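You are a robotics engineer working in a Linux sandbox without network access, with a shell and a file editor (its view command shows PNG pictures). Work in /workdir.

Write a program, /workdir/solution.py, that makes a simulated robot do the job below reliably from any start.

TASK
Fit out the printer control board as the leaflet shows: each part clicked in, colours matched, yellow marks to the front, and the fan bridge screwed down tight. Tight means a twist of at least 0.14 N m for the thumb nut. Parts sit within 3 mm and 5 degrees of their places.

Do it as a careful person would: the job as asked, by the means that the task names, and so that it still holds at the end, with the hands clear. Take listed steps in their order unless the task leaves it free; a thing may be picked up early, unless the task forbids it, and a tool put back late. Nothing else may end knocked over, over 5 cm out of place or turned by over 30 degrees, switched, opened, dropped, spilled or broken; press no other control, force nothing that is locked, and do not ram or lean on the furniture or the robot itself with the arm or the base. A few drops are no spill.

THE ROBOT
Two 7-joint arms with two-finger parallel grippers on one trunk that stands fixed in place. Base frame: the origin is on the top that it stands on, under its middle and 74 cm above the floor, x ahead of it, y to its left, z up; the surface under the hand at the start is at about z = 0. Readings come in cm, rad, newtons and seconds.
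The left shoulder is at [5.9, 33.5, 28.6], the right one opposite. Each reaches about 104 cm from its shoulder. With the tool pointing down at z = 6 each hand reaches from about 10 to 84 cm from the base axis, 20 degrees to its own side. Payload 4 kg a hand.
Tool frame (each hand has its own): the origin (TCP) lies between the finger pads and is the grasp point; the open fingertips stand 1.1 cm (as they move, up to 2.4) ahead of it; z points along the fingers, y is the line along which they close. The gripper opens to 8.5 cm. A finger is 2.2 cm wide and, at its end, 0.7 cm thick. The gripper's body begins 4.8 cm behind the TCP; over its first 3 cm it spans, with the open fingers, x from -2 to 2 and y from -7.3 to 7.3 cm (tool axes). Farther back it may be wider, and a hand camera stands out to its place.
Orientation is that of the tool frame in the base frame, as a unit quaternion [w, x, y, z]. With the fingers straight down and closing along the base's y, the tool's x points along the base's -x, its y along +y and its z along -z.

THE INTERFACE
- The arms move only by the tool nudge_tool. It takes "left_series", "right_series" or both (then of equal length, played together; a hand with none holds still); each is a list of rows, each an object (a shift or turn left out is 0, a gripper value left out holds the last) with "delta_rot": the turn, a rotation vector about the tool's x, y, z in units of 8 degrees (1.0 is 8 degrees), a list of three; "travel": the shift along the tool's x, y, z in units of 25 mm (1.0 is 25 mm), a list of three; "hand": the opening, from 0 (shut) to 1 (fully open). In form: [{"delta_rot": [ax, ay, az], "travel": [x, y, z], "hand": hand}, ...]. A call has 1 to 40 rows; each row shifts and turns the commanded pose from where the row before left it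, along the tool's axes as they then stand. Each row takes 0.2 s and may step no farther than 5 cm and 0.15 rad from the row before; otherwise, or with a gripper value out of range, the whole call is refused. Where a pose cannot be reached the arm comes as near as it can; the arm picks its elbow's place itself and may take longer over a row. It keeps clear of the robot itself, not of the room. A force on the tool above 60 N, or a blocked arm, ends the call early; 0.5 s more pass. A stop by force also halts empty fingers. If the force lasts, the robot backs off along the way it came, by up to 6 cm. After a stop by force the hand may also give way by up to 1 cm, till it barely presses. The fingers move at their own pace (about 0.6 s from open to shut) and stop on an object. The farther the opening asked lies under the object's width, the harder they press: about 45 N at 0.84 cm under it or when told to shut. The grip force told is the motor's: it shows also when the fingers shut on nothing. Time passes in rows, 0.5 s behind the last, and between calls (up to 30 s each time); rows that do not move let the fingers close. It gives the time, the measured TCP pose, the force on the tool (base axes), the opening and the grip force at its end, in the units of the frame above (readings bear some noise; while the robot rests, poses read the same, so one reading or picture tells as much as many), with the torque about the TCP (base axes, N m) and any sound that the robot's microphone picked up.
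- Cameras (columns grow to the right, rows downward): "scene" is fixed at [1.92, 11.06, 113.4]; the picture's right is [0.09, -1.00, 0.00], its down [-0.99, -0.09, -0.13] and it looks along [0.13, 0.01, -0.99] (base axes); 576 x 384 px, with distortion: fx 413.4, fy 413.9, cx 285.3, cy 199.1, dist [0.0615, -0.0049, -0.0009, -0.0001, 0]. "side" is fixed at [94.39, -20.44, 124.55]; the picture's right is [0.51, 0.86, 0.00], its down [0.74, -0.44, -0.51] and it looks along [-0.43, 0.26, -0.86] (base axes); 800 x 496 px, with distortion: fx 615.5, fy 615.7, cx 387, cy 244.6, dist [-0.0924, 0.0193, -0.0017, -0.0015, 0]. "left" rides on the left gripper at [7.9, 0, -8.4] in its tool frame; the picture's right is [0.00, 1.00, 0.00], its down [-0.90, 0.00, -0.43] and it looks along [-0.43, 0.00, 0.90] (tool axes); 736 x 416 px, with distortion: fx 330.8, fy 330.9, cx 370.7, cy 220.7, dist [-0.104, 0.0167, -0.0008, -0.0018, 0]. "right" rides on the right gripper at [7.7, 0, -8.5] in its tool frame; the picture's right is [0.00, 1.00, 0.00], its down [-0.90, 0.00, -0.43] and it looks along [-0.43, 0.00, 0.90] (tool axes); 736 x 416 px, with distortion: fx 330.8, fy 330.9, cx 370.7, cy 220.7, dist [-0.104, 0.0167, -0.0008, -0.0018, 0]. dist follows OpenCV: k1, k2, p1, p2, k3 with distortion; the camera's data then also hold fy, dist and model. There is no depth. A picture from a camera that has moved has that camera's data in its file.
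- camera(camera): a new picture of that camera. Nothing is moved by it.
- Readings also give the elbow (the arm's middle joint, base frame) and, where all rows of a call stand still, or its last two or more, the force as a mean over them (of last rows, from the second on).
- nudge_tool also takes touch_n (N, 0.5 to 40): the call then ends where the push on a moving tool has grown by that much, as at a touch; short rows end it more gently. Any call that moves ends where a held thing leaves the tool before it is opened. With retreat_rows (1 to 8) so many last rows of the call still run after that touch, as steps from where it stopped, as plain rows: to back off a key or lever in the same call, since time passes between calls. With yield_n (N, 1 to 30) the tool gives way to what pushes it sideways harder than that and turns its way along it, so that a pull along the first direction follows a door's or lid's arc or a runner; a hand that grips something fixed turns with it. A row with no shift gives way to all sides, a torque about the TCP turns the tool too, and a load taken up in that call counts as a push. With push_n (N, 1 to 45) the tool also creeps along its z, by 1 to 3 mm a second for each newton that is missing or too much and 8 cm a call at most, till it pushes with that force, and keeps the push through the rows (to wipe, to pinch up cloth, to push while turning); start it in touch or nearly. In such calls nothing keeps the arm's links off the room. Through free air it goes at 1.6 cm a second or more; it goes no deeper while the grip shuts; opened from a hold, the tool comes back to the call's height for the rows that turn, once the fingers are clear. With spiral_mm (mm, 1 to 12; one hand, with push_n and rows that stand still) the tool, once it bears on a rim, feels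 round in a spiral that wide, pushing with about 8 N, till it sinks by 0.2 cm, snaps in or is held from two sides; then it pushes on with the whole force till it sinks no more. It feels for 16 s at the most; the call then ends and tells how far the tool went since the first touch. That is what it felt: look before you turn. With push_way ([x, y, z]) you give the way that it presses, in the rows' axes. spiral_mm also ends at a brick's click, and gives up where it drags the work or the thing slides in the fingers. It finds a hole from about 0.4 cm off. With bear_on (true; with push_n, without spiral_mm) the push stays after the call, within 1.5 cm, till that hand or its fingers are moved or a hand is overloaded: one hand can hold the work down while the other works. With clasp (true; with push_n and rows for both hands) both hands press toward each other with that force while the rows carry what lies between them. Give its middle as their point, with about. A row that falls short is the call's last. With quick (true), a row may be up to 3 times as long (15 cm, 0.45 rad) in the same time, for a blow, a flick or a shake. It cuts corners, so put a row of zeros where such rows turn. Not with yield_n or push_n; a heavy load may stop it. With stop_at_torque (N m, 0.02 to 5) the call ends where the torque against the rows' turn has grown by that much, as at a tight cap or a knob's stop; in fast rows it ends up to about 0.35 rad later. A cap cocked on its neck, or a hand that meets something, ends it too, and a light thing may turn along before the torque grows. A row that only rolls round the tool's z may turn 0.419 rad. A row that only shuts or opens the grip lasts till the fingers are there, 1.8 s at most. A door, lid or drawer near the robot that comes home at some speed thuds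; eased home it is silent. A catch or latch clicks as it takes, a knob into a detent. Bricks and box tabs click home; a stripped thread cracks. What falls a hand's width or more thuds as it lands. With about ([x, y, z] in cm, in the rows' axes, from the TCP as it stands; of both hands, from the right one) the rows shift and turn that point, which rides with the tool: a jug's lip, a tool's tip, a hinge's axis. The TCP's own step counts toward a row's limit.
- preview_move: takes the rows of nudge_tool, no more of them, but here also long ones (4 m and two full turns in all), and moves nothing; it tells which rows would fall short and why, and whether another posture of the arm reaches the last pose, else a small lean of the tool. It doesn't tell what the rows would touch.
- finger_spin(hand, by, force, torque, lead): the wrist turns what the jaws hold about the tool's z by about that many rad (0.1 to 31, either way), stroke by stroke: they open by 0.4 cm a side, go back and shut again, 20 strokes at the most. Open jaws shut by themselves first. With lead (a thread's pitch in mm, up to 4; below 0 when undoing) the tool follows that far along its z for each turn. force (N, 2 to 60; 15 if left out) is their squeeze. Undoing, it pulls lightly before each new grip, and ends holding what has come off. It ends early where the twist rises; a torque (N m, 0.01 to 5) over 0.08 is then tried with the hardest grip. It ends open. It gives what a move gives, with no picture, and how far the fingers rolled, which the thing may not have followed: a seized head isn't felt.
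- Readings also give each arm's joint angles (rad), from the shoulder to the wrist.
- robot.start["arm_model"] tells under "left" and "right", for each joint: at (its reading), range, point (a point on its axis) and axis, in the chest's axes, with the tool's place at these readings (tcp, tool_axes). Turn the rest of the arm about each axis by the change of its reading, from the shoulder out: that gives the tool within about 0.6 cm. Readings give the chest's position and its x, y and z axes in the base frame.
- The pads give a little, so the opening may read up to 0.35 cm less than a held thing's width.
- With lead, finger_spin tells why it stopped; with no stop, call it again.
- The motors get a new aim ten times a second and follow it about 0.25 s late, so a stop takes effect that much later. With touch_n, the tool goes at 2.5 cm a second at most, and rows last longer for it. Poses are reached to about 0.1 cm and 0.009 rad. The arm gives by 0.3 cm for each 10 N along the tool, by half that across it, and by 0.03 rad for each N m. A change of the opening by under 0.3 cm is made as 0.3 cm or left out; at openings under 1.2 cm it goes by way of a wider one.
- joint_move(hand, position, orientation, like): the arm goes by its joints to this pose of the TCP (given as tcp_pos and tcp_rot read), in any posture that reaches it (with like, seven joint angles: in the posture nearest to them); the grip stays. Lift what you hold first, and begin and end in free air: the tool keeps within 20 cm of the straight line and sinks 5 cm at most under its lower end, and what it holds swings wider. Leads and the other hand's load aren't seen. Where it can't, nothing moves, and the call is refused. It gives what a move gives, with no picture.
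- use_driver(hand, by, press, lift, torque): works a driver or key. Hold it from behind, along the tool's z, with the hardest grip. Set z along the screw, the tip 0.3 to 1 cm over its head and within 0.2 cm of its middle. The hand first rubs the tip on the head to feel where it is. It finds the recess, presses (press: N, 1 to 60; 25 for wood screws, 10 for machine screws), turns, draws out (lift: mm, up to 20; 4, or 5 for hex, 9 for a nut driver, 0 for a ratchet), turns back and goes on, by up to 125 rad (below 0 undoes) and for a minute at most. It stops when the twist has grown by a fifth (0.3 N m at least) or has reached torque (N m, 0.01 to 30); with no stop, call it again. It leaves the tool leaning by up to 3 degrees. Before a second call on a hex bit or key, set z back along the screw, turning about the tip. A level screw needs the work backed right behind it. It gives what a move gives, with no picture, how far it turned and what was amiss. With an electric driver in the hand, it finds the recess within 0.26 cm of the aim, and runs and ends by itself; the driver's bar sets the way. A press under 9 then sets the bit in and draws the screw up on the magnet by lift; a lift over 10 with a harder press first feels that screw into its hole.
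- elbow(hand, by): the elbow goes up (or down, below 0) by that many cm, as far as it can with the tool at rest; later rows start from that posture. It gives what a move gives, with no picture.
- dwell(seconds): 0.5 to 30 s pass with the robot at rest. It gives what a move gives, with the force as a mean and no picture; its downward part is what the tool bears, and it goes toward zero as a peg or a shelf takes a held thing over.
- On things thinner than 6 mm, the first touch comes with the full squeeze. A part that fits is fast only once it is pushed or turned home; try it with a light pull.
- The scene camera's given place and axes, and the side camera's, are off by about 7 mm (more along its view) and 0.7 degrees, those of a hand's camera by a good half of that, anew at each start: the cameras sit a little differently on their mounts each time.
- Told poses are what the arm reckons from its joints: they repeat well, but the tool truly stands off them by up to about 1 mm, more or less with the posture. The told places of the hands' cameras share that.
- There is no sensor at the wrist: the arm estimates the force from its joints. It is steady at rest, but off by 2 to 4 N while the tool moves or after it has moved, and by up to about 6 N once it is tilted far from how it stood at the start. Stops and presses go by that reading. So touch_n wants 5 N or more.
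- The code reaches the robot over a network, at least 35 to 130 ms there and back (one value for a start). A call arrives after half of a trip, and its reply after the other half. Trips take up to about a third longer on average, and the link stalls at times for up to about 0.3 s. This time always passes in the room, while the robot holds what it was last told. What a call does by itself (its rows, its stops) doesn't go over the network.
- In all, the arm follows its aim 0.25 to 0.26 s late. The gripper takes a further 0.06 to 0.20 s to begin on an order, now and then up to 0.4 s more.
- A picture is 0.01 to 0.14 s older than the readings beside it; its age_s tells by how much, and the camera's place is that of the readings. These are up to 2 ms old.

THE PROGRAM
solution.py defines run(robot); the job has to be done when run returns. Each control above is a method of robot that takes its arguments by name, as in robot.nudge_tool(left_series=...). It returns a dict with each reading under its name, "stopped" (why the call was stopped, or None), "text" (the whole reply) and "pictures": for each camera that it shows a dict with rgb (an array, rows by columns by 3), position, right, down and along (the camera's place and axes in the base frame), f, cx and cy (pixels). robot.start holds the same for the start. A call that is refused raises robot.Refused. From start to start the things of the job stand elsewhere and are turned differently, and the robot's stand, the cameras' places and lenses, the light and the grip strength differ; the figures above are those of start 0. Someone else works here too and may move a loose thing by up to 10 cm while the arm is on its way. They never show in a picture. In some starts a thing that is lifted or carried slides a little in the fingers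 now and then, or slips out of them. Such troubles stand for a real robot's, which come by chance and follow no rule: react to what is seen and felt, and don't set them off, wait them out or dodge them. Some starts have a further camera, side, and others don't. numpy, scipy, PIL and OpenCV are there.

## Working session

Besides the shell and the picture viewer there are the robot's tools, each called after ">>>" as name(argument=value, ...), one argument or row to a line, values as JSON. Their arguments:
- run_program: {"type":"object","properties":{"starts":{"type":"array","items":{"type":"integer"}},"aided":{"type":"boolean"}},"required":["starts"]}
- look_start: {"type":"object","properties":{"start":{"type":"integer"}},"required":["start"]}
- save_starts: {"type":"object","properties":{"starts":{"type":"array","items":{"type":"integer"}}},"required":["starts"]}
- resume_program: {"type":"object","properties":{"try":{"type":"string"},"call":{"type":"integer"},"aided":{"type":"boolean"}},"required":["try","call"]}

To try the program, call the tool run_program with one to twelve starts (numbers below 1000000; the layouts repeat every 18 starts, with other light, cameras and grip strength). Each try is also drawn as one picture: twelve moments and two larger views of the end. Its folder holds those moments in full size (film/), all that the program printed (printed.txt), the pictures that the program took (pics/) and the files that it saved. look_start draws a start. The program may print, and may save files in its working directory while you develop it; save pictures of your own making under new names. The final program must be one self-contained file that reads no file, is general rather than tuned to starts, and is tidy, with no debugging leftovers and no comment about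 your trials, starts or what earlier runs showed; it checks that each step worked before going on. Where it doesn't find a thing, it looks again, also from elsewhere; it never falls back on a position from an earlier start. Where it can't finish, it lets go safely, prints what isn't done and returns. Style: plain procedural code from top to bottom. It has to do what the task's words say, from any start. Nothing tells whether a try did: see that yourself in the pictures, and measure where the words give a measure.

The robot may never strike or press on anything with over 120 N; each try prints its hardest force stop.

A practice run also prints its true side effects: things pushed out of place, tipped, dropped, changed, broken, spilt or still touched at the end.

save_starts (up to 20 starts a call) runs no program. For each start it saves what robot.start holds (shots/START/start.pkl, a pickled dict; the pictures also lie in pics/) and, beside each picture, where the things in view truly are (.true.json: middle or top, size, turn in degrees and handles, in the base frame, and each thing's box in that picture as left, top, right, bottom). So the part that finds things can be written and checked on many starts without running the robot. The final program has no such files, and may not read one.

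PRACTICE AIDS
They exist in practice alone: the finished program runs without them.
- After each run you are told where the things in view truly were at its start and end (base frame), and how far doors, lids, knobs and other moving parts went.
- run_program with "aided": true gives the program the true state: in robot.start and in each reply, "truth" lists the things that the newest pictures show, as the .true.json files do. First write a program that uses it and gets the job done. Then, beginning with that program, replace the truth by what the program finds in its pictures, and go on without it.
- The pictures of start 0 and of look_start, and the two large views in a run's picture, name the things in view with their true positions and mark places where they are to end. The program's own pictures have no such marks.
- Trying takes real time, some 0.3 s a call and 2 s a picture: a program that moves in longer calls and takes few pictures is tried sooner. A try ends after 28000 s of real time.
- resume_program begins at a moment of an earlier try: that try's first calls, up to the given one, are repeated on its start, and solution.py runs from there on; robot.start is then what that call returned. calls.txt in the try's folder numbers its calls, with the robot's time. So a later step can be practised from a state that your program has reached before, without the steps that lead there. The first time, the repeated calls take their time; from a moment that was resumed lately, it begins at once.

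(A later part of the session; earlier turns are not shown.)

```bash
cd /workdir/dev; cat src/60_grips.py
```

```text
# ---------------------------------------------------------------- planning grips

PAD_HALF = 1.1
BETWEEN_HANDS = 0.25
HOVER = 1.2  # how far a part is held above its socket or stud while the hand looks
WATCHING = shift(y=5, z=-5)  # from where a hand first looks at a part that it is to take over


def profile(thing, axis):
    """The thing seen along an axis: the cells of its outline, where it begins and ends in each, and a cell's area."""
    step = 0.06 + np.linalg.norm(np.subtract(*bounds(thing))) / 250
    plane = turn_onto(Z, axis)[:, :2].T
    ends = corners_of(thing) @ plane.T
    lines = [np.arange(low + step / 3, high, step) for low, high in zip(ends.min(0), ends.max(0))]
    cells = np.stack(np.meshgrid(*lines), -1).reshape(-1, 2) @ plane
    near, far = (side * (cast(thing, cells - 30 * side * axis, np.tile(side * axis, (len(cells), 1)))[0] - 30)
                 for side in (1, -1))
    inside = np.isfinite(near)
    return cells[inside], near[inside], far[inside], step ** 2


def sample_grips(thing, axis, ways):
    """Grips that close along an axis of the thing and come in one of the ways.

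    For each: the tool's pose in the thing's frame, the width, the size of the patch of contact, how far it is
    off the pads' middle, and how far the fingertips reach past its beginning."""
    cells, near, far, area = profile(thing, axis)
    grips = []
    for way in ways:
        across = np.cross(axis, way)
        u, v = cells @ across, cells @ way
        depths = np.arange(v.min() + 0.25, min(v.max() + 0.5, v.min() + 3), 0.06)
        for side in middle_of(thing) @ across + np.arange(-12, 13) * max(0.14, np.ptp(u) / 64):
            swept = (np.abs(u - side) < PAD_HALF + 0.18) & (v < depths[:, None] + 0.12)
            low, high = np.where(swept, near, 99).min(1), np.where(swept, far, -99).max(1)
            touch = (np.abs(u - side) < PAD_HALF - 0.08) & (v < depths[:, None] - 0.05) & \
                (near < low[:, None] + 0.07) & (far > high[:, None] - 0.07)
            count = touch.sum(1)
            keep = (count * area > 0.06) & (high - low > 0.3) & (high - low < FULL_GAP - 1.5)
            width = (high - low)[keep]
            at = side * across + np.outer(depths[keep] - finger_tip(width), way) + np.outer((high + low)[keep] / 2, axis)
            grips.append((pose(np.stack([across, axis, way], 1), at), width, np.sqrt(count[keep] * area),
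                          (touch[keep] @ u) / count[keep] - side, depths[keep] - np.where(touch[keep], v, 99).min(1)))
    return [np.concatenate(column) for column in zip(*grips)]


def join_grips(samples):
    """Samples as one record, each grip with the hand either way round."""
    tools, width, hold, off, bite = (np.concatenate(column) for column in zip(*samples))
    return Record(tools=np.r_[tools, half_turned(tools)], width=np.tile(width, 2), hold=np.tile(hold, 2),
                  off=np.abs(np.tile(off, 2)), bite=np.tile(bite, 2))


def select(grips, which):
    return Record(**{name: column[which] for name, column in vars(grips).items()})


def jaw_axes(thing):
    return yaws(4, np.pi)[:, :, 0] if is_ring(thing) else np.array([X, Y])


def hand_clearance(tools, gaps, things, table=True):
    """The room that the hand has in each pose, with its own opening."""
    clear, gaps = np.zeros(len(tools)), np.round(gaps, 1)
    for gap in np.unique(gaps):
        balls = hand_balls(gap)
        clear[gaps == gap] = room_clearance(things, carry(tools[gaps == gap], balls[:, :3]), balls[:, 3], table, 0.4)
    return clear


def tip_corners(tools, widths):
    """The corners of the fingertips in each pose."""
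    signs = np.array(list(itertools.product((-1, 1), (-1, 1), (0, 0.7))))
    x, y = np.tile(signs[:, 0] * PAD_HALF, (len(tools), 1)), signs[:, 1] * (widths[:, None] / 2 + signs[:, 2])
    return carry(tools, np.stack([x, y, finger_tip(widths)[:, None] + 0 * x], -1))


def upright(tool):
    """The nearest orientation in which a tool points straight down."""
    return turn_onto(tool[:3, 2], -Z) @ tool[:3, :3]


def is_nut(part):
    return "nut" in part.name


def on_studs(part):
    return any(word in part.name for word in ("spacer", "bridge", "nut"))


def entry_height(part):
    """How far above its seat a part is when it first meets its socket or stud."""
    return STUD_TOP - part.place[2, 3] if on_studs(part) else -bounds(part.thing)[0][2]


def seats(cell, part):
    """The poses in which the part counts as fitted."""
    return cell.board @ part.place @ part.turns


def most_lean(part):
    """How far the hand may lean while it fits a part."""
    return (5 if is_nut(part) else 20) * DEG


def fitting_room(cell, part, tools, widths):
    """For each grip and seat, the room that the hand has when it lets go there; -9 if it leans too far."""
    goals = seats(cell, part)[None] @ tools[:, None]
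    steep = goals[..., 2, 2] < -np.cos(most_lean(part))
    room, things = np.full(steep.shape, -9.0), obstacles(cell, part)
    widths = np.broadcast_to(widths[:, None], steep.shape)[steep]
    room[steep] = np.minimum(*(hand_clearance(goals[steep], widths + more, things) for more in (0, 0.9)))
    return room


def seat_postures(cell, hand, part, tools, widths, least):
    """The ways in which a hand can fit a part with some grips: the grip's index, the seat, the posture, the room."""
    room = fitting_room(cell, part, tools, widths)
    grip, seat = np.nonzero(room > least)
    goals = seats(cell, part)[seat] @ tools[grip]
    pressing = np.array([pose(upright(goal), goal[:3, 3]) for goal in goals]).reshape(-1, 4, 4)
    runs = np.stack([shift(z=entry_height(part) + HOVER) @ goals, goals, pressing], 1)
    index, joints = reaches(hand, runs, obstacles(cell, part), HAND_BALLS, 0.5)
    return Record(grip=grip[index], seat=seats(cell, part)[seat[index]], joints=joints, room=room[grip, seat][index])


def top_grips(thing, axes):
    """Firm grips from straight above (or below, where that is the same) on the middle of a thing's upper end."""
    grips = join_grips([sample_grips(thing, axis, [-Z, Z] if is_reversible(thing) else [-Z]) for axis in axes])
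    grips.value = 3 * np.minimum(grips.hold, 0.9) + 2 * np.minimum(grips.bite, 0.35) + \
        np.minimum(grips.bite, 0.9) - grips.off
    return select(grips, (grips.off < 0.15) & (grips.hold > 0.3) & (grips.bite < 1.5))


def fitting_grips(cell, hand, part, grips):
    """Of some grips, the best one in each direction with which a hand can fit the part."""
    room = fitting_room(cell, part, grips.tools, grips.width).max(1, initial=-9)
    grips.value = grips.value + 2 * np.minimum(room, 0.3)
    grips = select(grips, room > 0.12)
    grips = select(grips, best_of_each(np.c_[directions(grips), grips.bite > 0.55], grips.value))
    grips = select(grips, np.unique(seat_postures(cell, hand, part, grips.tools, grips.width, 0.12).grip))
    return select(grips, best_of_each(directions(grips), grips.value)[:3])


def can_fit(cell, hand, part):
    """Whether a hand gets to a part's place with the part taken from above."""
    grips = top_grips(part.thing, [X] if is_ring(part.thing) else [X, Y])
    return len(fitting_grips(cell, hand, part, select(grips, grips.bite < 0.75)).value) > 0


def free_top(thing, tools, widths):
    """How much of the thing's upper end each grip leaves for the other hand."""
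    low, high = bounds(thing)
    heights, ways = tip_corners(tools, widths)[..., 2], tools[:, 2, 2]
    free = np.where(ways > -0.12, high[2] - heights.max(1) + 2 * np.minimum(ways, 0), 0)
    if is_reversible(thing):
        free = np.maximum(free, np.where(ways < 0.12, heights.min(1) - low[2] - 2 * np.maximum(ways, 0), 0))
    return free


def best_of_each(groups, values, count=1):
    """The indices of the highest values in each group, the highest first."""
    if not len(values):
        return np.zeros(0, int)
    group = np.unique(groups, axis=0, return_inverse=True)[1].ravel()
    order = np.lexsort((-values, group))
    chosen = order[np.arange(len(order)) - np.searchsorted(group[order], group[order]) < count]
    return chosen[np.argsort(-values[chosen])]


def directions(grips):
    return (grips.tools[:, :3, 1:3].reshape(-1, 6) * 20).round()


def grips_from_above(thing, frame):
    """Grips on a thing where it lies that close about level and come from above, straight or leaning."""
    down, samples = -frame[2, :3], []
    for axis in np.r_[jaw_axes(thing), [Z]]:
        if abs(axis @ down) < 0.75:
            steep, side = unit(down - (axis @ down) * axis), np.cross(Z, axis)
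            square = [way for way in (Z, -Z, side, -side) if way @ steep > 0.5 and abs(way @ axis) < 0.01]
            leans = np.array([0, 13, -13, 27, -27, 42, -42, 55, -55]) * DEG
            samples.append(sample_grips(thing, axis, square + list(turn(np.outer(leans, axis)) @ steep)))
    return join_grips(samples)


def picking_grips(cell, part):
    """Collision-free grips on a part where it lies, with the opening to come in with and a value each.

    Further values tell what a grip is good for: to fit the part directly, to pass it on, to stand it upright."""
    thing, frame = part.thing, part.frame
    grips = grips_from_above(thing, frame)
    apart = [(distance_to(t, carry(inverse(f), centre_of(part)[None]))[0], t, f) for t, f in obstacles(cell, part)]
    things, close = ([(t, f) for distance, t, f in apart if distance < limit] for limit in (22, 4))
    tips = room_clearance(close, tip_corners(frame @ grips.tools, grips.width), np.zeros(8))
    lean = np.arccos(np.clip(-(frame @ grips.tools)[:, 2, 2], -1, 1))
    free = free_top(thing, grips.tools, grips.width) - BETWEEN_HANDS
    steep = np.abs(grips.tools[:, 2, 2]) if is_reversible(thing) else -grips.tools[:, 2, 2]
    grips.value = 2.5 * np.minimum(grips.hold, 0.55) + 0.7 * np.minimum(grips.hold, 1.1) - 0.9 * lean ** 2 - \
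        0.1 * grips.off + 1.5 * np.minimum(tips, 0.12) + 3 * np.minimum(grips.bite - 0.35, 0) + \
        0.5 * np.minimum(grips.bite, 0.85) - 0.2 * np.maximum(np.abs(grips.tools[:, 0, 3]) - 1.7, 0)
    grips.direct = (5 - 4 * np.sqrt(1 - np.minimum(steep, 1)) - 0.6 * grips.off) * \
        (steep > np.cos(most_lean(part))) * (on_studs(part) | (grips.bite > 0.36))
    grips.passing = (free > 0.4) * (1 + 1.6 * np.minimum(free, 0.85) - 0.6 * np.maximum(lean - 0.5, 0) +
                                    0.3 * (grips.tools[:, 2, 0] < 0))
    grips.standing = 0.8 * (steep > np.cos(55 * DEG)) * (resting_ways(thing)[:, 2].min() < -0.99)
    grips = select(grips, (tips > 0.05) & (lean < 62 * DEG))
    if not is_ring(thing):
        fits = grips.direct > 0
        corners = tip_corners(part.place @ grips.tools[fits], grips.width[fits])
        grips.direct[fits] *= room_clearance([(BOARD, pose())], corners, np.zeros(8), False) > 0.14
    bins, kept = np.c_[directions(grips), (grips.tools[:, :3, 3] / 0.28).round()], []
    for bonus in (1, grips.direct, grips.passing):
        values = (grips.value + bonus + 9) * (bonus > 0)
        spread = best_of_each(bins, values)
        spread = spread[values[spread] > 0]
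        kept.append(spread[best_of_each(directions(grips)[spread], values[spread], 8)])
    grips = select(grips, np.unique(np.concatenate(kept)))
    tools = frame @ grips.tools
    wide, narrow = (np.minimum.reduce([hand_clearance(tools @ shift(z=-back), grips.width + more, things, False)
                                       for back in (0, 1.2, 2.5)]) for more in (1.1, 0.5))
    grips.opening = grips.width + np.where(wide > 0.12, 1.1, 0.5)
    room = np.minimum(np.where(wide > 0.12, wide, narrow), hand_clearance(tools, grips.width, things, False))
    balls = hand_balls(FULL_GAP)
    off_trunk = room_clearance([cell.furniture["trunk"]], carry(tools, balls[:, :3]), balls[:, 3], False, 3.0)
    grips.value += 0.8 * np.minimum(room, 0.4) - 0.4 * (wide <= 0.12) + 0.5 * off_trunk
    return select(grips, (room > 0.04) & (hand_clearance(tools, grips.opening, []) > 0.04))


def plan_pick(cell, part, favourite):
    """The best ways to pick a part up, as (hand, posture before the grip, tool in the part's frame, width, opening)."""
    grips, choices = picking_grips(cell, part), []
    for tool in part.failed_grips:
        grips.value -= 2.0 * (angle_between(grips.tools[:, :3, :3], tool[:3, :3]) < 0.3)
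    fits = np.flatnonzero(grips.direct > 0)
    fits = fits[fitting_room(cell, part, grips.tools[fits], grips.width[fits]).max(1, initial=-9) > 0.1]
    fits = fits[best_of_each(directions(grips)[fits], (grips.value + grips.direct)[fits])][:24]
    for hand in cell.hands:
        direct = np.zeros(len(grips.value), bool)
        direct[fits[seat_postures(cell, hand, part, grips.tools[fits], grips.width[fits], 0.1).grip]] = True
        values = grips.value + np.maximum.reduce([
            grips.direct * direct, grips.passing * can_fit(cell, other_of(cell, hand), part), grips.standing])
        best = best_of_each(directions(grips), values)
        tools = part.frame @ grips.tools[best]
        index, joints = reaches(hand, np.stack([tools @ shift(z=-3), tools], 1), obstacles(cell, part), HAND_BALLS, 0.3)
        index = best[index]
        values = values[index] - 0.06 * effort(cell, hand, joints) - 0.3 * (hand is not favourite)
        values += 0.04 * min(hand.side * part.frame[1, 3] + 10, 0) + cell.random.uniform(0, 0.2 * cell.setbacks)
        choices += [(values[k], hand, joints[k], grips.tools[index[k]], grips.width[index[k]], grips.opening[index[k]])
                    for k in best_of_each(index, values)[:4]]
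    choices.sort(key=lambda choice: -choice[0])
    if choices: k = [np.allclose(t, choices[0][3]) for t in grips.tools].index(True); cell.plan = (choices[0][1].name, select(grips, k)); log("   pick plan", choices[0][1].name, "value", choices[0][0], "hold", grips.hold[k], "bite", grips.bite[k], "direct", grips.direct[k], "pass", grips.passing[k], "w", grips.width[k], grips.opening[k], "lean", np.arccos(min(1, -(part.frame @ grips.tools[k])[2, 2])) / DEG, "jaw", grips.tools[k][:3, 1], "way", grips.tools[k][:3, 2], len(choices))  #DBG
    return [choice[1:] for choice in choices]


def shoving_runs(part, way, length, on_top):
    """Tool poses above the start, at the start, midway and at the end of a shove, for many ways to hold the hand.

    The shut fingertips either push the part from behind or, less surely, bear on its top and drag it."""
    hull = carry(part.frame, hull_points(part.thing))
    rots = leaning(np.arange(12) * np.pi / 6, np.array([0, 25, -25, 45, -45]) * DEG)
    tips = tip_corners(pose(rots), np.zeros(len(rots)))
    if on_top:
        lowest = tips[..., 2] < tips[..., 2].min(1, keepdims=True) + 0.01
        above = centre_of(part) + 9 * Z
        top = above - cast(part.thing, carry(inverse(part.frame), above), -part.frame[2:3, :3])[0].clip(0, 9) * Z
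        starts = top + 0.2 * Z - (tips * lowest[..., None]).sum(1) / lowest.sum(1, keepdims=True)
    else:
        behind = ((hull - centre_of(part)) @ way).min() - np.ptp(tips @ way, axis=1) / 2 - 0.5
        starts = centre_of(part) - tips.mean(1) + np.outer(behind, way)
        starts[:, 2] = hull[:, 2].min() + 0.18 - tips[..., 2].min(1)
    return pose(rots[:, None], starts[:, None] + [3 * Z, 0 * Z, length / 2 * way, length * way])


def shoving_goals(cell, part):
    """The best few shifts over the table for which a part's way is free, as (value, way, length)."""
    things, hull = obstacles(cell, part), carry(part.frame, hull_points(part.thing)) + 0.2 * Z
    grips = grips_from_above(part.thing, part.frame)
    tips = tip_corners(part.frame @ grips.tools, grips.width)[..., 2].min(1)
    grips = select(grips, (tips > 0.05) & ((part.frame @ grips.tools)[:, 2, 2] < -0.85))
    grips = select(grips, best_of_each(directions(grips), np.minimum(grips.hold, 0.6) - 0.1 * grips.bite - 0.1 * grips.off))
    level = unit(part.frame[:3, np.abs(part.frame[2, :2]).argmin()] * [1, 1, 0])
    needed, goals = min(room_clearance(things, hull[None], np.zeros(len(hull)))[0] - 0.1, 0.1), []
    for way, length in itertools.product(yaws(16) @ level, (1.2, 3, 6, 10, 20)):
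        goal, steps = centre_of(part) + length * way, pose(at=np.outer(np.linspace(0, length, 11)[1:], way))
        if room_clearance(things, carry(steps, hull), np.zeros(len(hull))).min() > needed and \
                within_table(cell.table, goal) > min(6, within_table(cell.table, centre_of(part))):
            low, high = room_clearance(things, goal + np.array([[0.5 * Z], [10 * Z]]), np.zeros(1), False, 12.0)
            free = hand_clearance(steps[-1] @ part.frame @ grips.tools, grips.width + 0.5, things, False) > 0.1
            goals.append((min(low, 4) + 0.6 * high - 0.15 * length + min(free.sum(), 3), way, length))
    return sorted(goals, key=lambda goal: -goal[0])[:30]


def plan_shove(cell, part):
    """The best ways to move a part toward the open, as (hand, posture, tool poses, whether on its top)."""
    things, balls = obstacles(cell, part), hand_balls(0.0)
    tips, options, choices = balls[balls[:, 2] > 0], [], []
    for (value, way, length), on_top in itertools.product(shoving_goals(cell, part), (False, True)):
        runs, steps = shoving_runs(part, way, length, on_top), pose(at=np.outer(np.arange(1, length), way))
        room = np.min([room_clearance(things + [(part.thing, part.frame)] * (k < 2), carry(runs[:, k], balls[:, :3]),
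                                      balls[:, 3], False, 1.0) for k in range(4)] +
                      [room_clearance(things, carry(step @ runs[:, 1], tips[:, :3]), tips[:, 3], False, 1.0)
                       for step in steps], 0)
        values = value + 2 * room - 1.5 * runs[:, 0, 2, 2] - 4 * on_top
        options += [(values[k], runs[k], on_top) for k in np.flatnonzero(room > 0.1)]
    if not options:
        return []
    values, runs, on_top = map(np.array, zip(*sorted(options, key=lambda option: -option[0])[:150]))
    for hand in cell.hands:
        index, joints = reaches(hand, runs, things, HAND_BALLS, 0.5)
        worths = values[index] - 0.06 * effort(cell, hand, joints) + cell.random.uniform(0, 0.2 * cell.setbacks, len(index))
        choices += [(worths[k], hand, joints[k], runs[index[k]], on_top[index[k]]) for k in best_of_each(index, worths)[:4]]
    log("   shove plan", len(runs), [(round(float(c[0]), 1), c[1].name, (c[3][3] - c[3][1])[:2, 3].round(1).tolist(), bool(c[4])) for c in choices[::4]])  #DBG
    return [choice[1:] for choice in sorted(choices, key=lambda choice: -choice[0])]


def taking_grips(cell, giver):
    """The best few grips in which the other hand can take a held part and fit it."""
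    part, given = giver.held, inverse(giver.held.in_hand)
    grips = top_grips(part.thing, [unit(given[:3, 1] * [1, 1, 0] + 1e-6 * X)] if is_ring(part.thing) else [X, Y])
    fingers = [(finger_shape(giver.gap), given)]
    apart = np.minimum(*(hand_clearance(grips.tools, grips.width + more, fingers, False) for more in (0, 1.2)))
    grips.value += 2 * apart + 0.6 * (grips.tools[:, :3, 0] @ given[:3, 2] < -0.5)
    return fitting_grips(cell, other_of(cell, giver), part, select(grips, apart > BETWEEN_HANDS - 0.03))


def plan_hand_over(cell, giver):
    """The best ways for the other hand to take a part by its top.

    Each is the part's pose, the taker's tool in the part's frame, the width, and the two postures."""
    taker, given = other_of(cell, giver), inverse(giver.held.in_hand)
    holding = hand_balls(giver.gap, load_of(giver))
    grips, things, choices = taking_grips(cell, giver), obstacles(cell), []
    spots = open_spots(cell, 0.0, 6)
    options = itertools.product(zip(grips.tools, grips.width, grips.value), (7, 12, 19, 27))
    for (tool, width, value), height in sorted(options, key=lambda option: option[1] > 15):
        balls = hand_balls(width + 1.2)
        bodies = carry(tool, balls[:, :3])[None], balls[:, 3], carry(given, HAND_BALLS[:, :3])[None], HAND_BALLS[:, 3]
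        if len(choices) > 4 or ball_clearance(*bodies)[0] < 0.5:
            continue
        between = unit(given[:3, 2] + tool[:3, 2] - 0.05 * given[:3, 0])
        hinge = unit(np.cross(between, tool[:3, 2]))
        rots = (yaws(12)[:, None] @ turn_onto(between, -Z) @ turn(np.outer([0, 0.3, -0.3], hinge))).reshape(-1, 3, 3)
        rots = rots[taker.side * (rots @ (given[:3, 2] - tool[:3, 2]))[:, 1] > 0.2]
        frames = pose(rots, spots[:, None] + height * Z - rots @ given[:3, 3]).reshape(-1, 4, 4)
        first, giving = reaches(giver, frames[:, None] @ given @ np.array([pose(), shift(z=-4)]), things, holding, 2)
        usable = np.unique(first)
        runs = frames[usable, None] @ tool @ np.array([WATCHING, pose()])
        second, taking = reaches(taker, runs, things, balls, 2)
        pairs = np.argwhere(first[:, None] == usable[second])
        costs = effort(cell, giver, giving)[pairs[:, 0]] + effort(cell, taker, taking)[pairs[:, 1]]
        costs += 1.5 * (first[pairs[:, 0]] // max(len(rots), 1)) / len(spots)
        for k in np.argsort(costs)[:25]:
            a, b = pairs[k]
            arms = arm_balls(giver, giving[a], HAND_BALLS[:2]) + arm_balls(taker, taking[b], HAND_BALLS[:2])
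            if ball_clearance(*arms)[0] > 4:
                choices.append((0.15 * costs[k] - value, frames[first[a]], tool, width, giving[a], taking[b]))
    choices.sort(key=lambda choice: choice[0])
    log("   hand-over plan", "bite", grips.bite, "w", grips.width, grips.value, len(choices), *([choices[0][1][:3, 3], "tip z", carry(choices[0][2], finger_tip(choices[0][3]) * Z), "jaw", choices[0][2][:3, 1]] if choices else []))  #DBG
    return [choice[1:] for choice in choices[:5]]


def open_spots(cell, height, count):
    """Places over the table between the arms, well apart, the ones with most room around them first."""
    spots = GRID[::6, ::6].reshape(-1, 3)
    apart = np.array([np.linalg.norm((spots - hand.points[0])[:, :2], axis=1) for hand in cell.hands])
    spots = spots[(within_table(cell.table, spots) > 10) & (apart.min(0) > 26) & (apart.max(0) < 72) & (spots[:, 0] > 20)]
    room = np.minimum.reduce([distance_to(t, carry(inverse(f), spots)) for t, f in obstacles(cell)])
    tall = np.minimum.reduce([distance_to(t, carry(inverse(f), spots + 18 * Z)) for t, f in obstacles(cell)])
    values = np.minimum(room, 6) + 0.6 * np.minimum(tall, 17) - 0.03 * np.abs(spots[:, 1])
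    chosen = []
    for spot in spots[np.argsort(-values)]:
        if len(chosen) < count and all(np.linalg.norm(spot - other) > 11 for other in chosen):
            chosen.append(spot)
    return np.array(chosen) * [1, 1, 0] + height * Z
```

```bash
cd /workdir/dev; cat src/70_handle.py
```

```text
# ---------------------------------------------------------------- handling parts

def squared_up(thing, frame):
    """A ring's pose with its x level; other poses as they are."""
    if not is_ring(thing):
        return frame
    axis = frame[:3, 2]
    level = unit(np.cross(Z if abs(axis[2]) < 0.999 else Y, axis))
    rot = np.stack([level, np.cross(axis, level), axis], 1)
    return pose(rot, carry(frame, middle_of(thing)) - rot @ middle_of(thing))


def is_convincing(fit):
    return fit is not None and min(fit.colours, fit.edges) > 0.2 and fit.colours + 2 * fit.edges > 1.7


def look_for(cell, part):
    """Find a part anew from close by, or forget its place if it is not there. Gives the hand that looked."""
    centre = centre_of(part)
    hand, views = look_at(cell, centre, (19, 25, 33))
    known, fit = known_things(cell, part), None
    if views and part.name == "fan bridge":
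        fit = locate_bridge(part.thing, views, table_map(views, known), known)
    elif views:
        fit = locate_part(part.thing, views, centre, 0.7, known, part.frame)
    if fit: log("   looked", hand.name, len(views), carry(fit.frame, middle_of(part.thing)), "tilt", np.arccos(fit.frame[2, 2].clip(-1, 1)) / DEG, "colours", fit.colours, "edges", fit.edges); dump("fit", dict(what="looked", name=part.name, frame=fit.frame, n=len(views)))  #DBG
    if is_convincing(fit):
        part.frame = squared_up(part.thing, fit.frame)
    else:
        part.ruled_out += [centre] if views else []
        forget(part, centre)
    return hand


def closeups_of(thing, frame, views, known, more):
    radius = np.linalg.norm(np.subtract(*bounds(thing))) / 2 + more
    return [evidence(view, carry(frame, middle_of(thing)), radius, known) for view in views]


def refit(thing, frame, views, closeups, known, spread, axes):
    """A fit close to a known pose."""
    return judge(thing, *fit_edges(thing, frame, views, (6, 4, 2, 2), edge_step(thing), spread, axes, known), closeups)


def moved_like(thing, frame, fit, share=1.0):
    """The shift that takes a thing's middle from a pose to that of a fit, or a share of it."""
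    return pose(at=share * (carry(fit.frame, middle_of(thing)) - carry(frame, middle_of(thing))))


def grip(cell, hand, width):
    """Shut the fingers; whether they stop on something of about that width."""
    set_gap(cell, hand, 0)
    log("   grip", hand.name, hand.gap, "for", width)  #DBG
    return max(width - 0.4, 0.15) < hand.gap < width + 0.3


def let_go(cell, hand, more):
    hand.held = None
    set_gap(cell, hand, hand.gap + more)


def close_in(cell, hand, target):
    """Bring the open fingers round a part from just behind; whether they get there without meeting anything."""
    slide(cell, hand, target @ shift(z=-2.4), target @ shift(z=-1.6), step=1.2)
    if slide(cell, hand, target, step=0.3, touch_n=9)["stopped"]:
        log("   touched", (inverse(target) @ hand.tool)[:3, 3], hand.force)  #DBG
        slide(cell, hand, hand.tool @ shift(z=-0.1))
        return is_near(hand.tool, target, 0.3, 0.05)
    settle(cell, hand, target)
    return True


def shove(cell, part):
    """Push or drag a part that cannot be gripped where it lies a little way toward the open."""
    for hand, posture, (above, start, _, end), on_top in plan_shove(cell, part):
        set_gap(cell, hand, 0)
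        if go(cell, hand, posture, above, onward=[start, end]) and not rows_fall_short(cell, hand, [start, end]):
            way, met = (end - start)[:3, 3], slide(cell, hand, start, step=0.4, touch_n=9)["stopped"]
            if on_top:
                push_down(cell, hand, 6)
                slide(cell, hand, pose(at=way) @ hand.tool, step=0.5, push_n=6, push_way=(-hand.tool[2, :3]).tolist())
            elif not met:
                slide(cell, hand, end, step=0.5, touch_n=10)
            moved = max((hand.tool - start)[:3, 3] @ unit(way) - (0 if on_top else 0.5), 0)
            part.frame, part.failed_grips = pose(at=moved * unit(way)) @ part.frame, []
            log("   shoved to", centre_of(part), on_top)  #DBG
            slide(cell, hand, shift(z=3) @ hand.tool @ shift(z=-0.5), step=1.0)
            return


def pick_up(cell, part):
    """Look at a part, grip it and lift it."""
    looker = look_for(cell, part)
    if part.frame is None:
        return
    for hand, posture, tool, width, opening in plan_pick(cell, part, looker):
        target = part.frame @ tool
        part.failed_grips.append(tool)
        set_gap(cell, hand, opening)
        if go(cell, hand, posture, target @ shift(z=-3), onward=[target]) and not rows_fall_short(cell, hand, [target]):
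            break
    else:
        log("   NO PICK")  #DBG
        shove(cell, part)
        return
    views, known = [take_view(cell, hand)], known_things(cell, part)
    fit = refit(part.thing, part.frame, views, closeups_of(part.thing, part.frame, views, known, 0.8), known,
                [0.3, 0.3, 0.005, 0.003, 0.003, 0.05], np.eye(3))
    log("   before grip", (fit.frame - part.frame)[:3, 3], fit.colours, fit.edges); dump("fit", dict(what="before", name=part.name, frame=fit.frame, n=1))  #DBG
    target = moved_like(part.thing, part.frame, fit) @ target
    if fit.colours < 2 and not is_convincing(fit):
        return
    if close_in(cell, hand, target) and grip(cell, hand, width):
        hand.held, part.in_hand = part, inverse(hand.tool) @ target @ inverse(tool)
        part.in_hand[1, 3], part.misses = inverse(tool)[1, 3], 0
        if is_on_stud(part, part.frame, seats(cell, part)[0]):
            return
        lift = entry_height(part) + 1.5 if np.linalg.norm((seats(cell, part)[0] - part.frame)[:2, 3]) < 1 else 0
        slide(cell, hand, shift(z=1.2) @ hand.tool, shift(z=max(lift, 4)) @ hand.tool, step=0.7)
        see_in_hand(cell, hand)
    else:
        set_gap(cell, hand, max(opening, hand.gap + 0.5))
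        slide(cell, hand, target @ shift(z=-3))


def locate_held(thing, tool, in_hand, views, known, turns, slack):
    """The best fit of a held thing, which may have slid between the pads or be turned in one of the given ways.

    The slack is how far the views' cameras may be off from the hand that holds it."""
    middle = middle_of(thing)
    closeups = closeups_of(thing, tool @ in_hand, views, known, 1.5)
    for closeup in closeups:
        closeup.gain = np.maximum(closeup.gain, 0.6 * closeup.gain[:, [BLACK]])
    usual = surface_of(thing)[2].sum(1).mean() * sum(c.weight * c.share for c in closeups) + 1e-6

    def charge(frames):
        apart = np.linalg.norm(carry(frames, middle[None])[:, 0] - carry(in_hand, middle), axis=1)
        return 0.4 * apart ** 2 + 2 * angle_between(frames[:, :3, :3], in_hand[:3, :3]) ** 2

    slid = climb(lambda frames: region_score(thing, tool @ frames, closeups)[0] / usual - charge(frames),
                 np.tile(in_hand, (4, 1, 1)), middle, [0.3, 0, 0.3, 0, 0.2, 0], 1)[0][:1]
    guesses = [(in_hand, 0.02, 0.01, 0.7), (slid[0], 0.1, 0.05, -charge(slid)[0])]
    guesses += [(in_hand @ pose(rot), 0.02, 0.01, 0.0) for rot in turns]
    fits = []
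    for guess, depth, pitch, bonus in guesses:
        spread = np.array([0.15, 0.02, depth, 0.005, pitch, 0.005]) + slack * np.repeat([1, 0.04], 3)
        fits.append(refit(thing, tool @ guess, views, closeups, known, spread, tool[:3, :3]))
        fits[-1].value += bonus
    fit = max(fits, key=lambda f: f.value)
    change = inverse(tool) @ fit.frame @ inverse(in_hand)  #DBG
    log("   offered" if slack else "   in hand", carry(inverse(tool) @ fit.frame, middle) - carry(in_hand, middle), turn_vector(change[:3, :3]) / DEG, "colours", fit.colours, "edges", fit.edges, np.array([f.value for f in fits]))  #DBG
    return fit


def see_in_hand(cell, hand):
    """Take a view and find in it how the held part sits between the fingers."""
    part, view = hand.held, take_view(cell, hand)
    fit = locate_held(part.thing, hand.tool, part.in_hand, [view], known_things(cell), [], 0.0)
    dump("fit", dict(what="held", name=part.name, frame=fit.frame, prior=part.in_hand, n=1))  #DBG
    if fit.colours > 0.3 and fit.edges > 0.3:
        part.in_hand = inverse(hand.tool) @ fit.frame


def hand_over(cell, giver):
    """Pass a part to the other hand, which takes it by its top. False if there is no way to do so."""
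    part, taker = giver.held, other_of(cell, giver)
    for frame, tool, width, giving, taking in plan_hand_over(cell, giver):
        if go(cell, giver, giving, frame @ inverse(part.in_hand)):
            set_gap(cell, taker, width + 2.5)
            if go(cell, taker, taking, frame @ tool @ WATCHING, onward=[frame @ tool], may_shoo=False):
                break
    else:
        return False
    views, frame = [take_view(cell, taker)], giver.tool @ part.in_hand
    slide(cell, taker, frame @ tool @ shift(z=-2.8))
    views.append(take_view(cell, taker))
    fit = locate_held(part.thing, giver.tool, part.in_hand, views, known_things(cell),
                      yaws(4)[1:] if len(part.turns) == 1 else [], 0.25)
    dump("fit", dict(what="offered", name=part.name, frame=fit.frame, prior=part.in_hand, n=2))  #DBG
    if not is_like(part.thing, fit.frame, frame, 0.45, 0.12):
        part.in_hand, part.misses = inverse(giver.tool) @ fit.frame, part.misses + 1
        slide(cell, taker, taker.tool @ shift(z=-4))
        return True
    target = moved_like(part.thing, frame, fit, 0.55) @ frame @ tool
    set_gap(cell, taker, width + 1.2)
    if close_in(cell, taker, target) and grip(cell, taker, width):
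        let_go(cell, giver, max(np.ptp(corners_of(part.thing) @ part.in_hand[1, :3]) - giver.gap, 0) + 1.2)
        taker.held, part.in_hand = part, inverse(taker.tool) @ target @ inverse(tool)
        part.in_hand[1, 3] = inverse(tool)[1, 3]
        slide(cell, giver, giver.tool @ shift(z=-5), step=1.0)
        see_in_hand(cell, taker)
    else:
        part.misses += 1
        set_gap(cell, taker, max(width, taker.gap) + 1.2)
        slide(cell, taker, target @ shift(z=-6))
    return True


def set_down(cell, hand):
    """Put the held part on a free spot of the table, as nearly upright as the grip allows."""
    part, things = hand.held, obstacles(cell)
    tool, balls, options = inverse(part.in_hand), hand_balls(hand.gap + 0.9), []
    spots = open_spots(cell, 0.0, 5)
    for way in resting_ways(part.thing):
        rots = yaws(8) @ turn_onto(way, -Z)
        if tool[:3, 2] @ way > np.cos(58 * DEG):
            frames = pose(rots, spots[:, None] + (corners_of(part.thing) @ way).max() * Z).reshape(-1, 4, 4)
            sunk = max(0.0, 0.1 - hand_clearance(frames[:1] @ tool, np.array([hand.gap]), [])[0])
            targets = shift(z=sunk) @ frames @ tool
            free = room_clearance(things, carry(targets, balls[:, :3]), balls[:, 3], False) > 1
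            upright = abs(way[2]) if is_reversible(part.thing) else -way[2]
            options.append((hand, shift(z=3) @ targets[free], 4 * (1 - upright) + 30 * sunk))
    if go_to_best(cell, [option for option in options if len(option[1])])[0]:
        slide(cell, hand, shift(z=-3.1) @ hand.tool, step=0.3, touch_n=7)
    else:
        slide(cell, hand, shift(z=-hand.tool[2, 3]) @ hand.tool, step=0.4, touch_n=7)
    part.frame, part.failed_grips = hand.tool @ part.in_hand, []
    log("   set down", centre_of(part))  #DBG
    let_go(cell, hand, 1.2)
    slide(cell, hand, hand.tool @ shift(z=-4), step=1.0)
```

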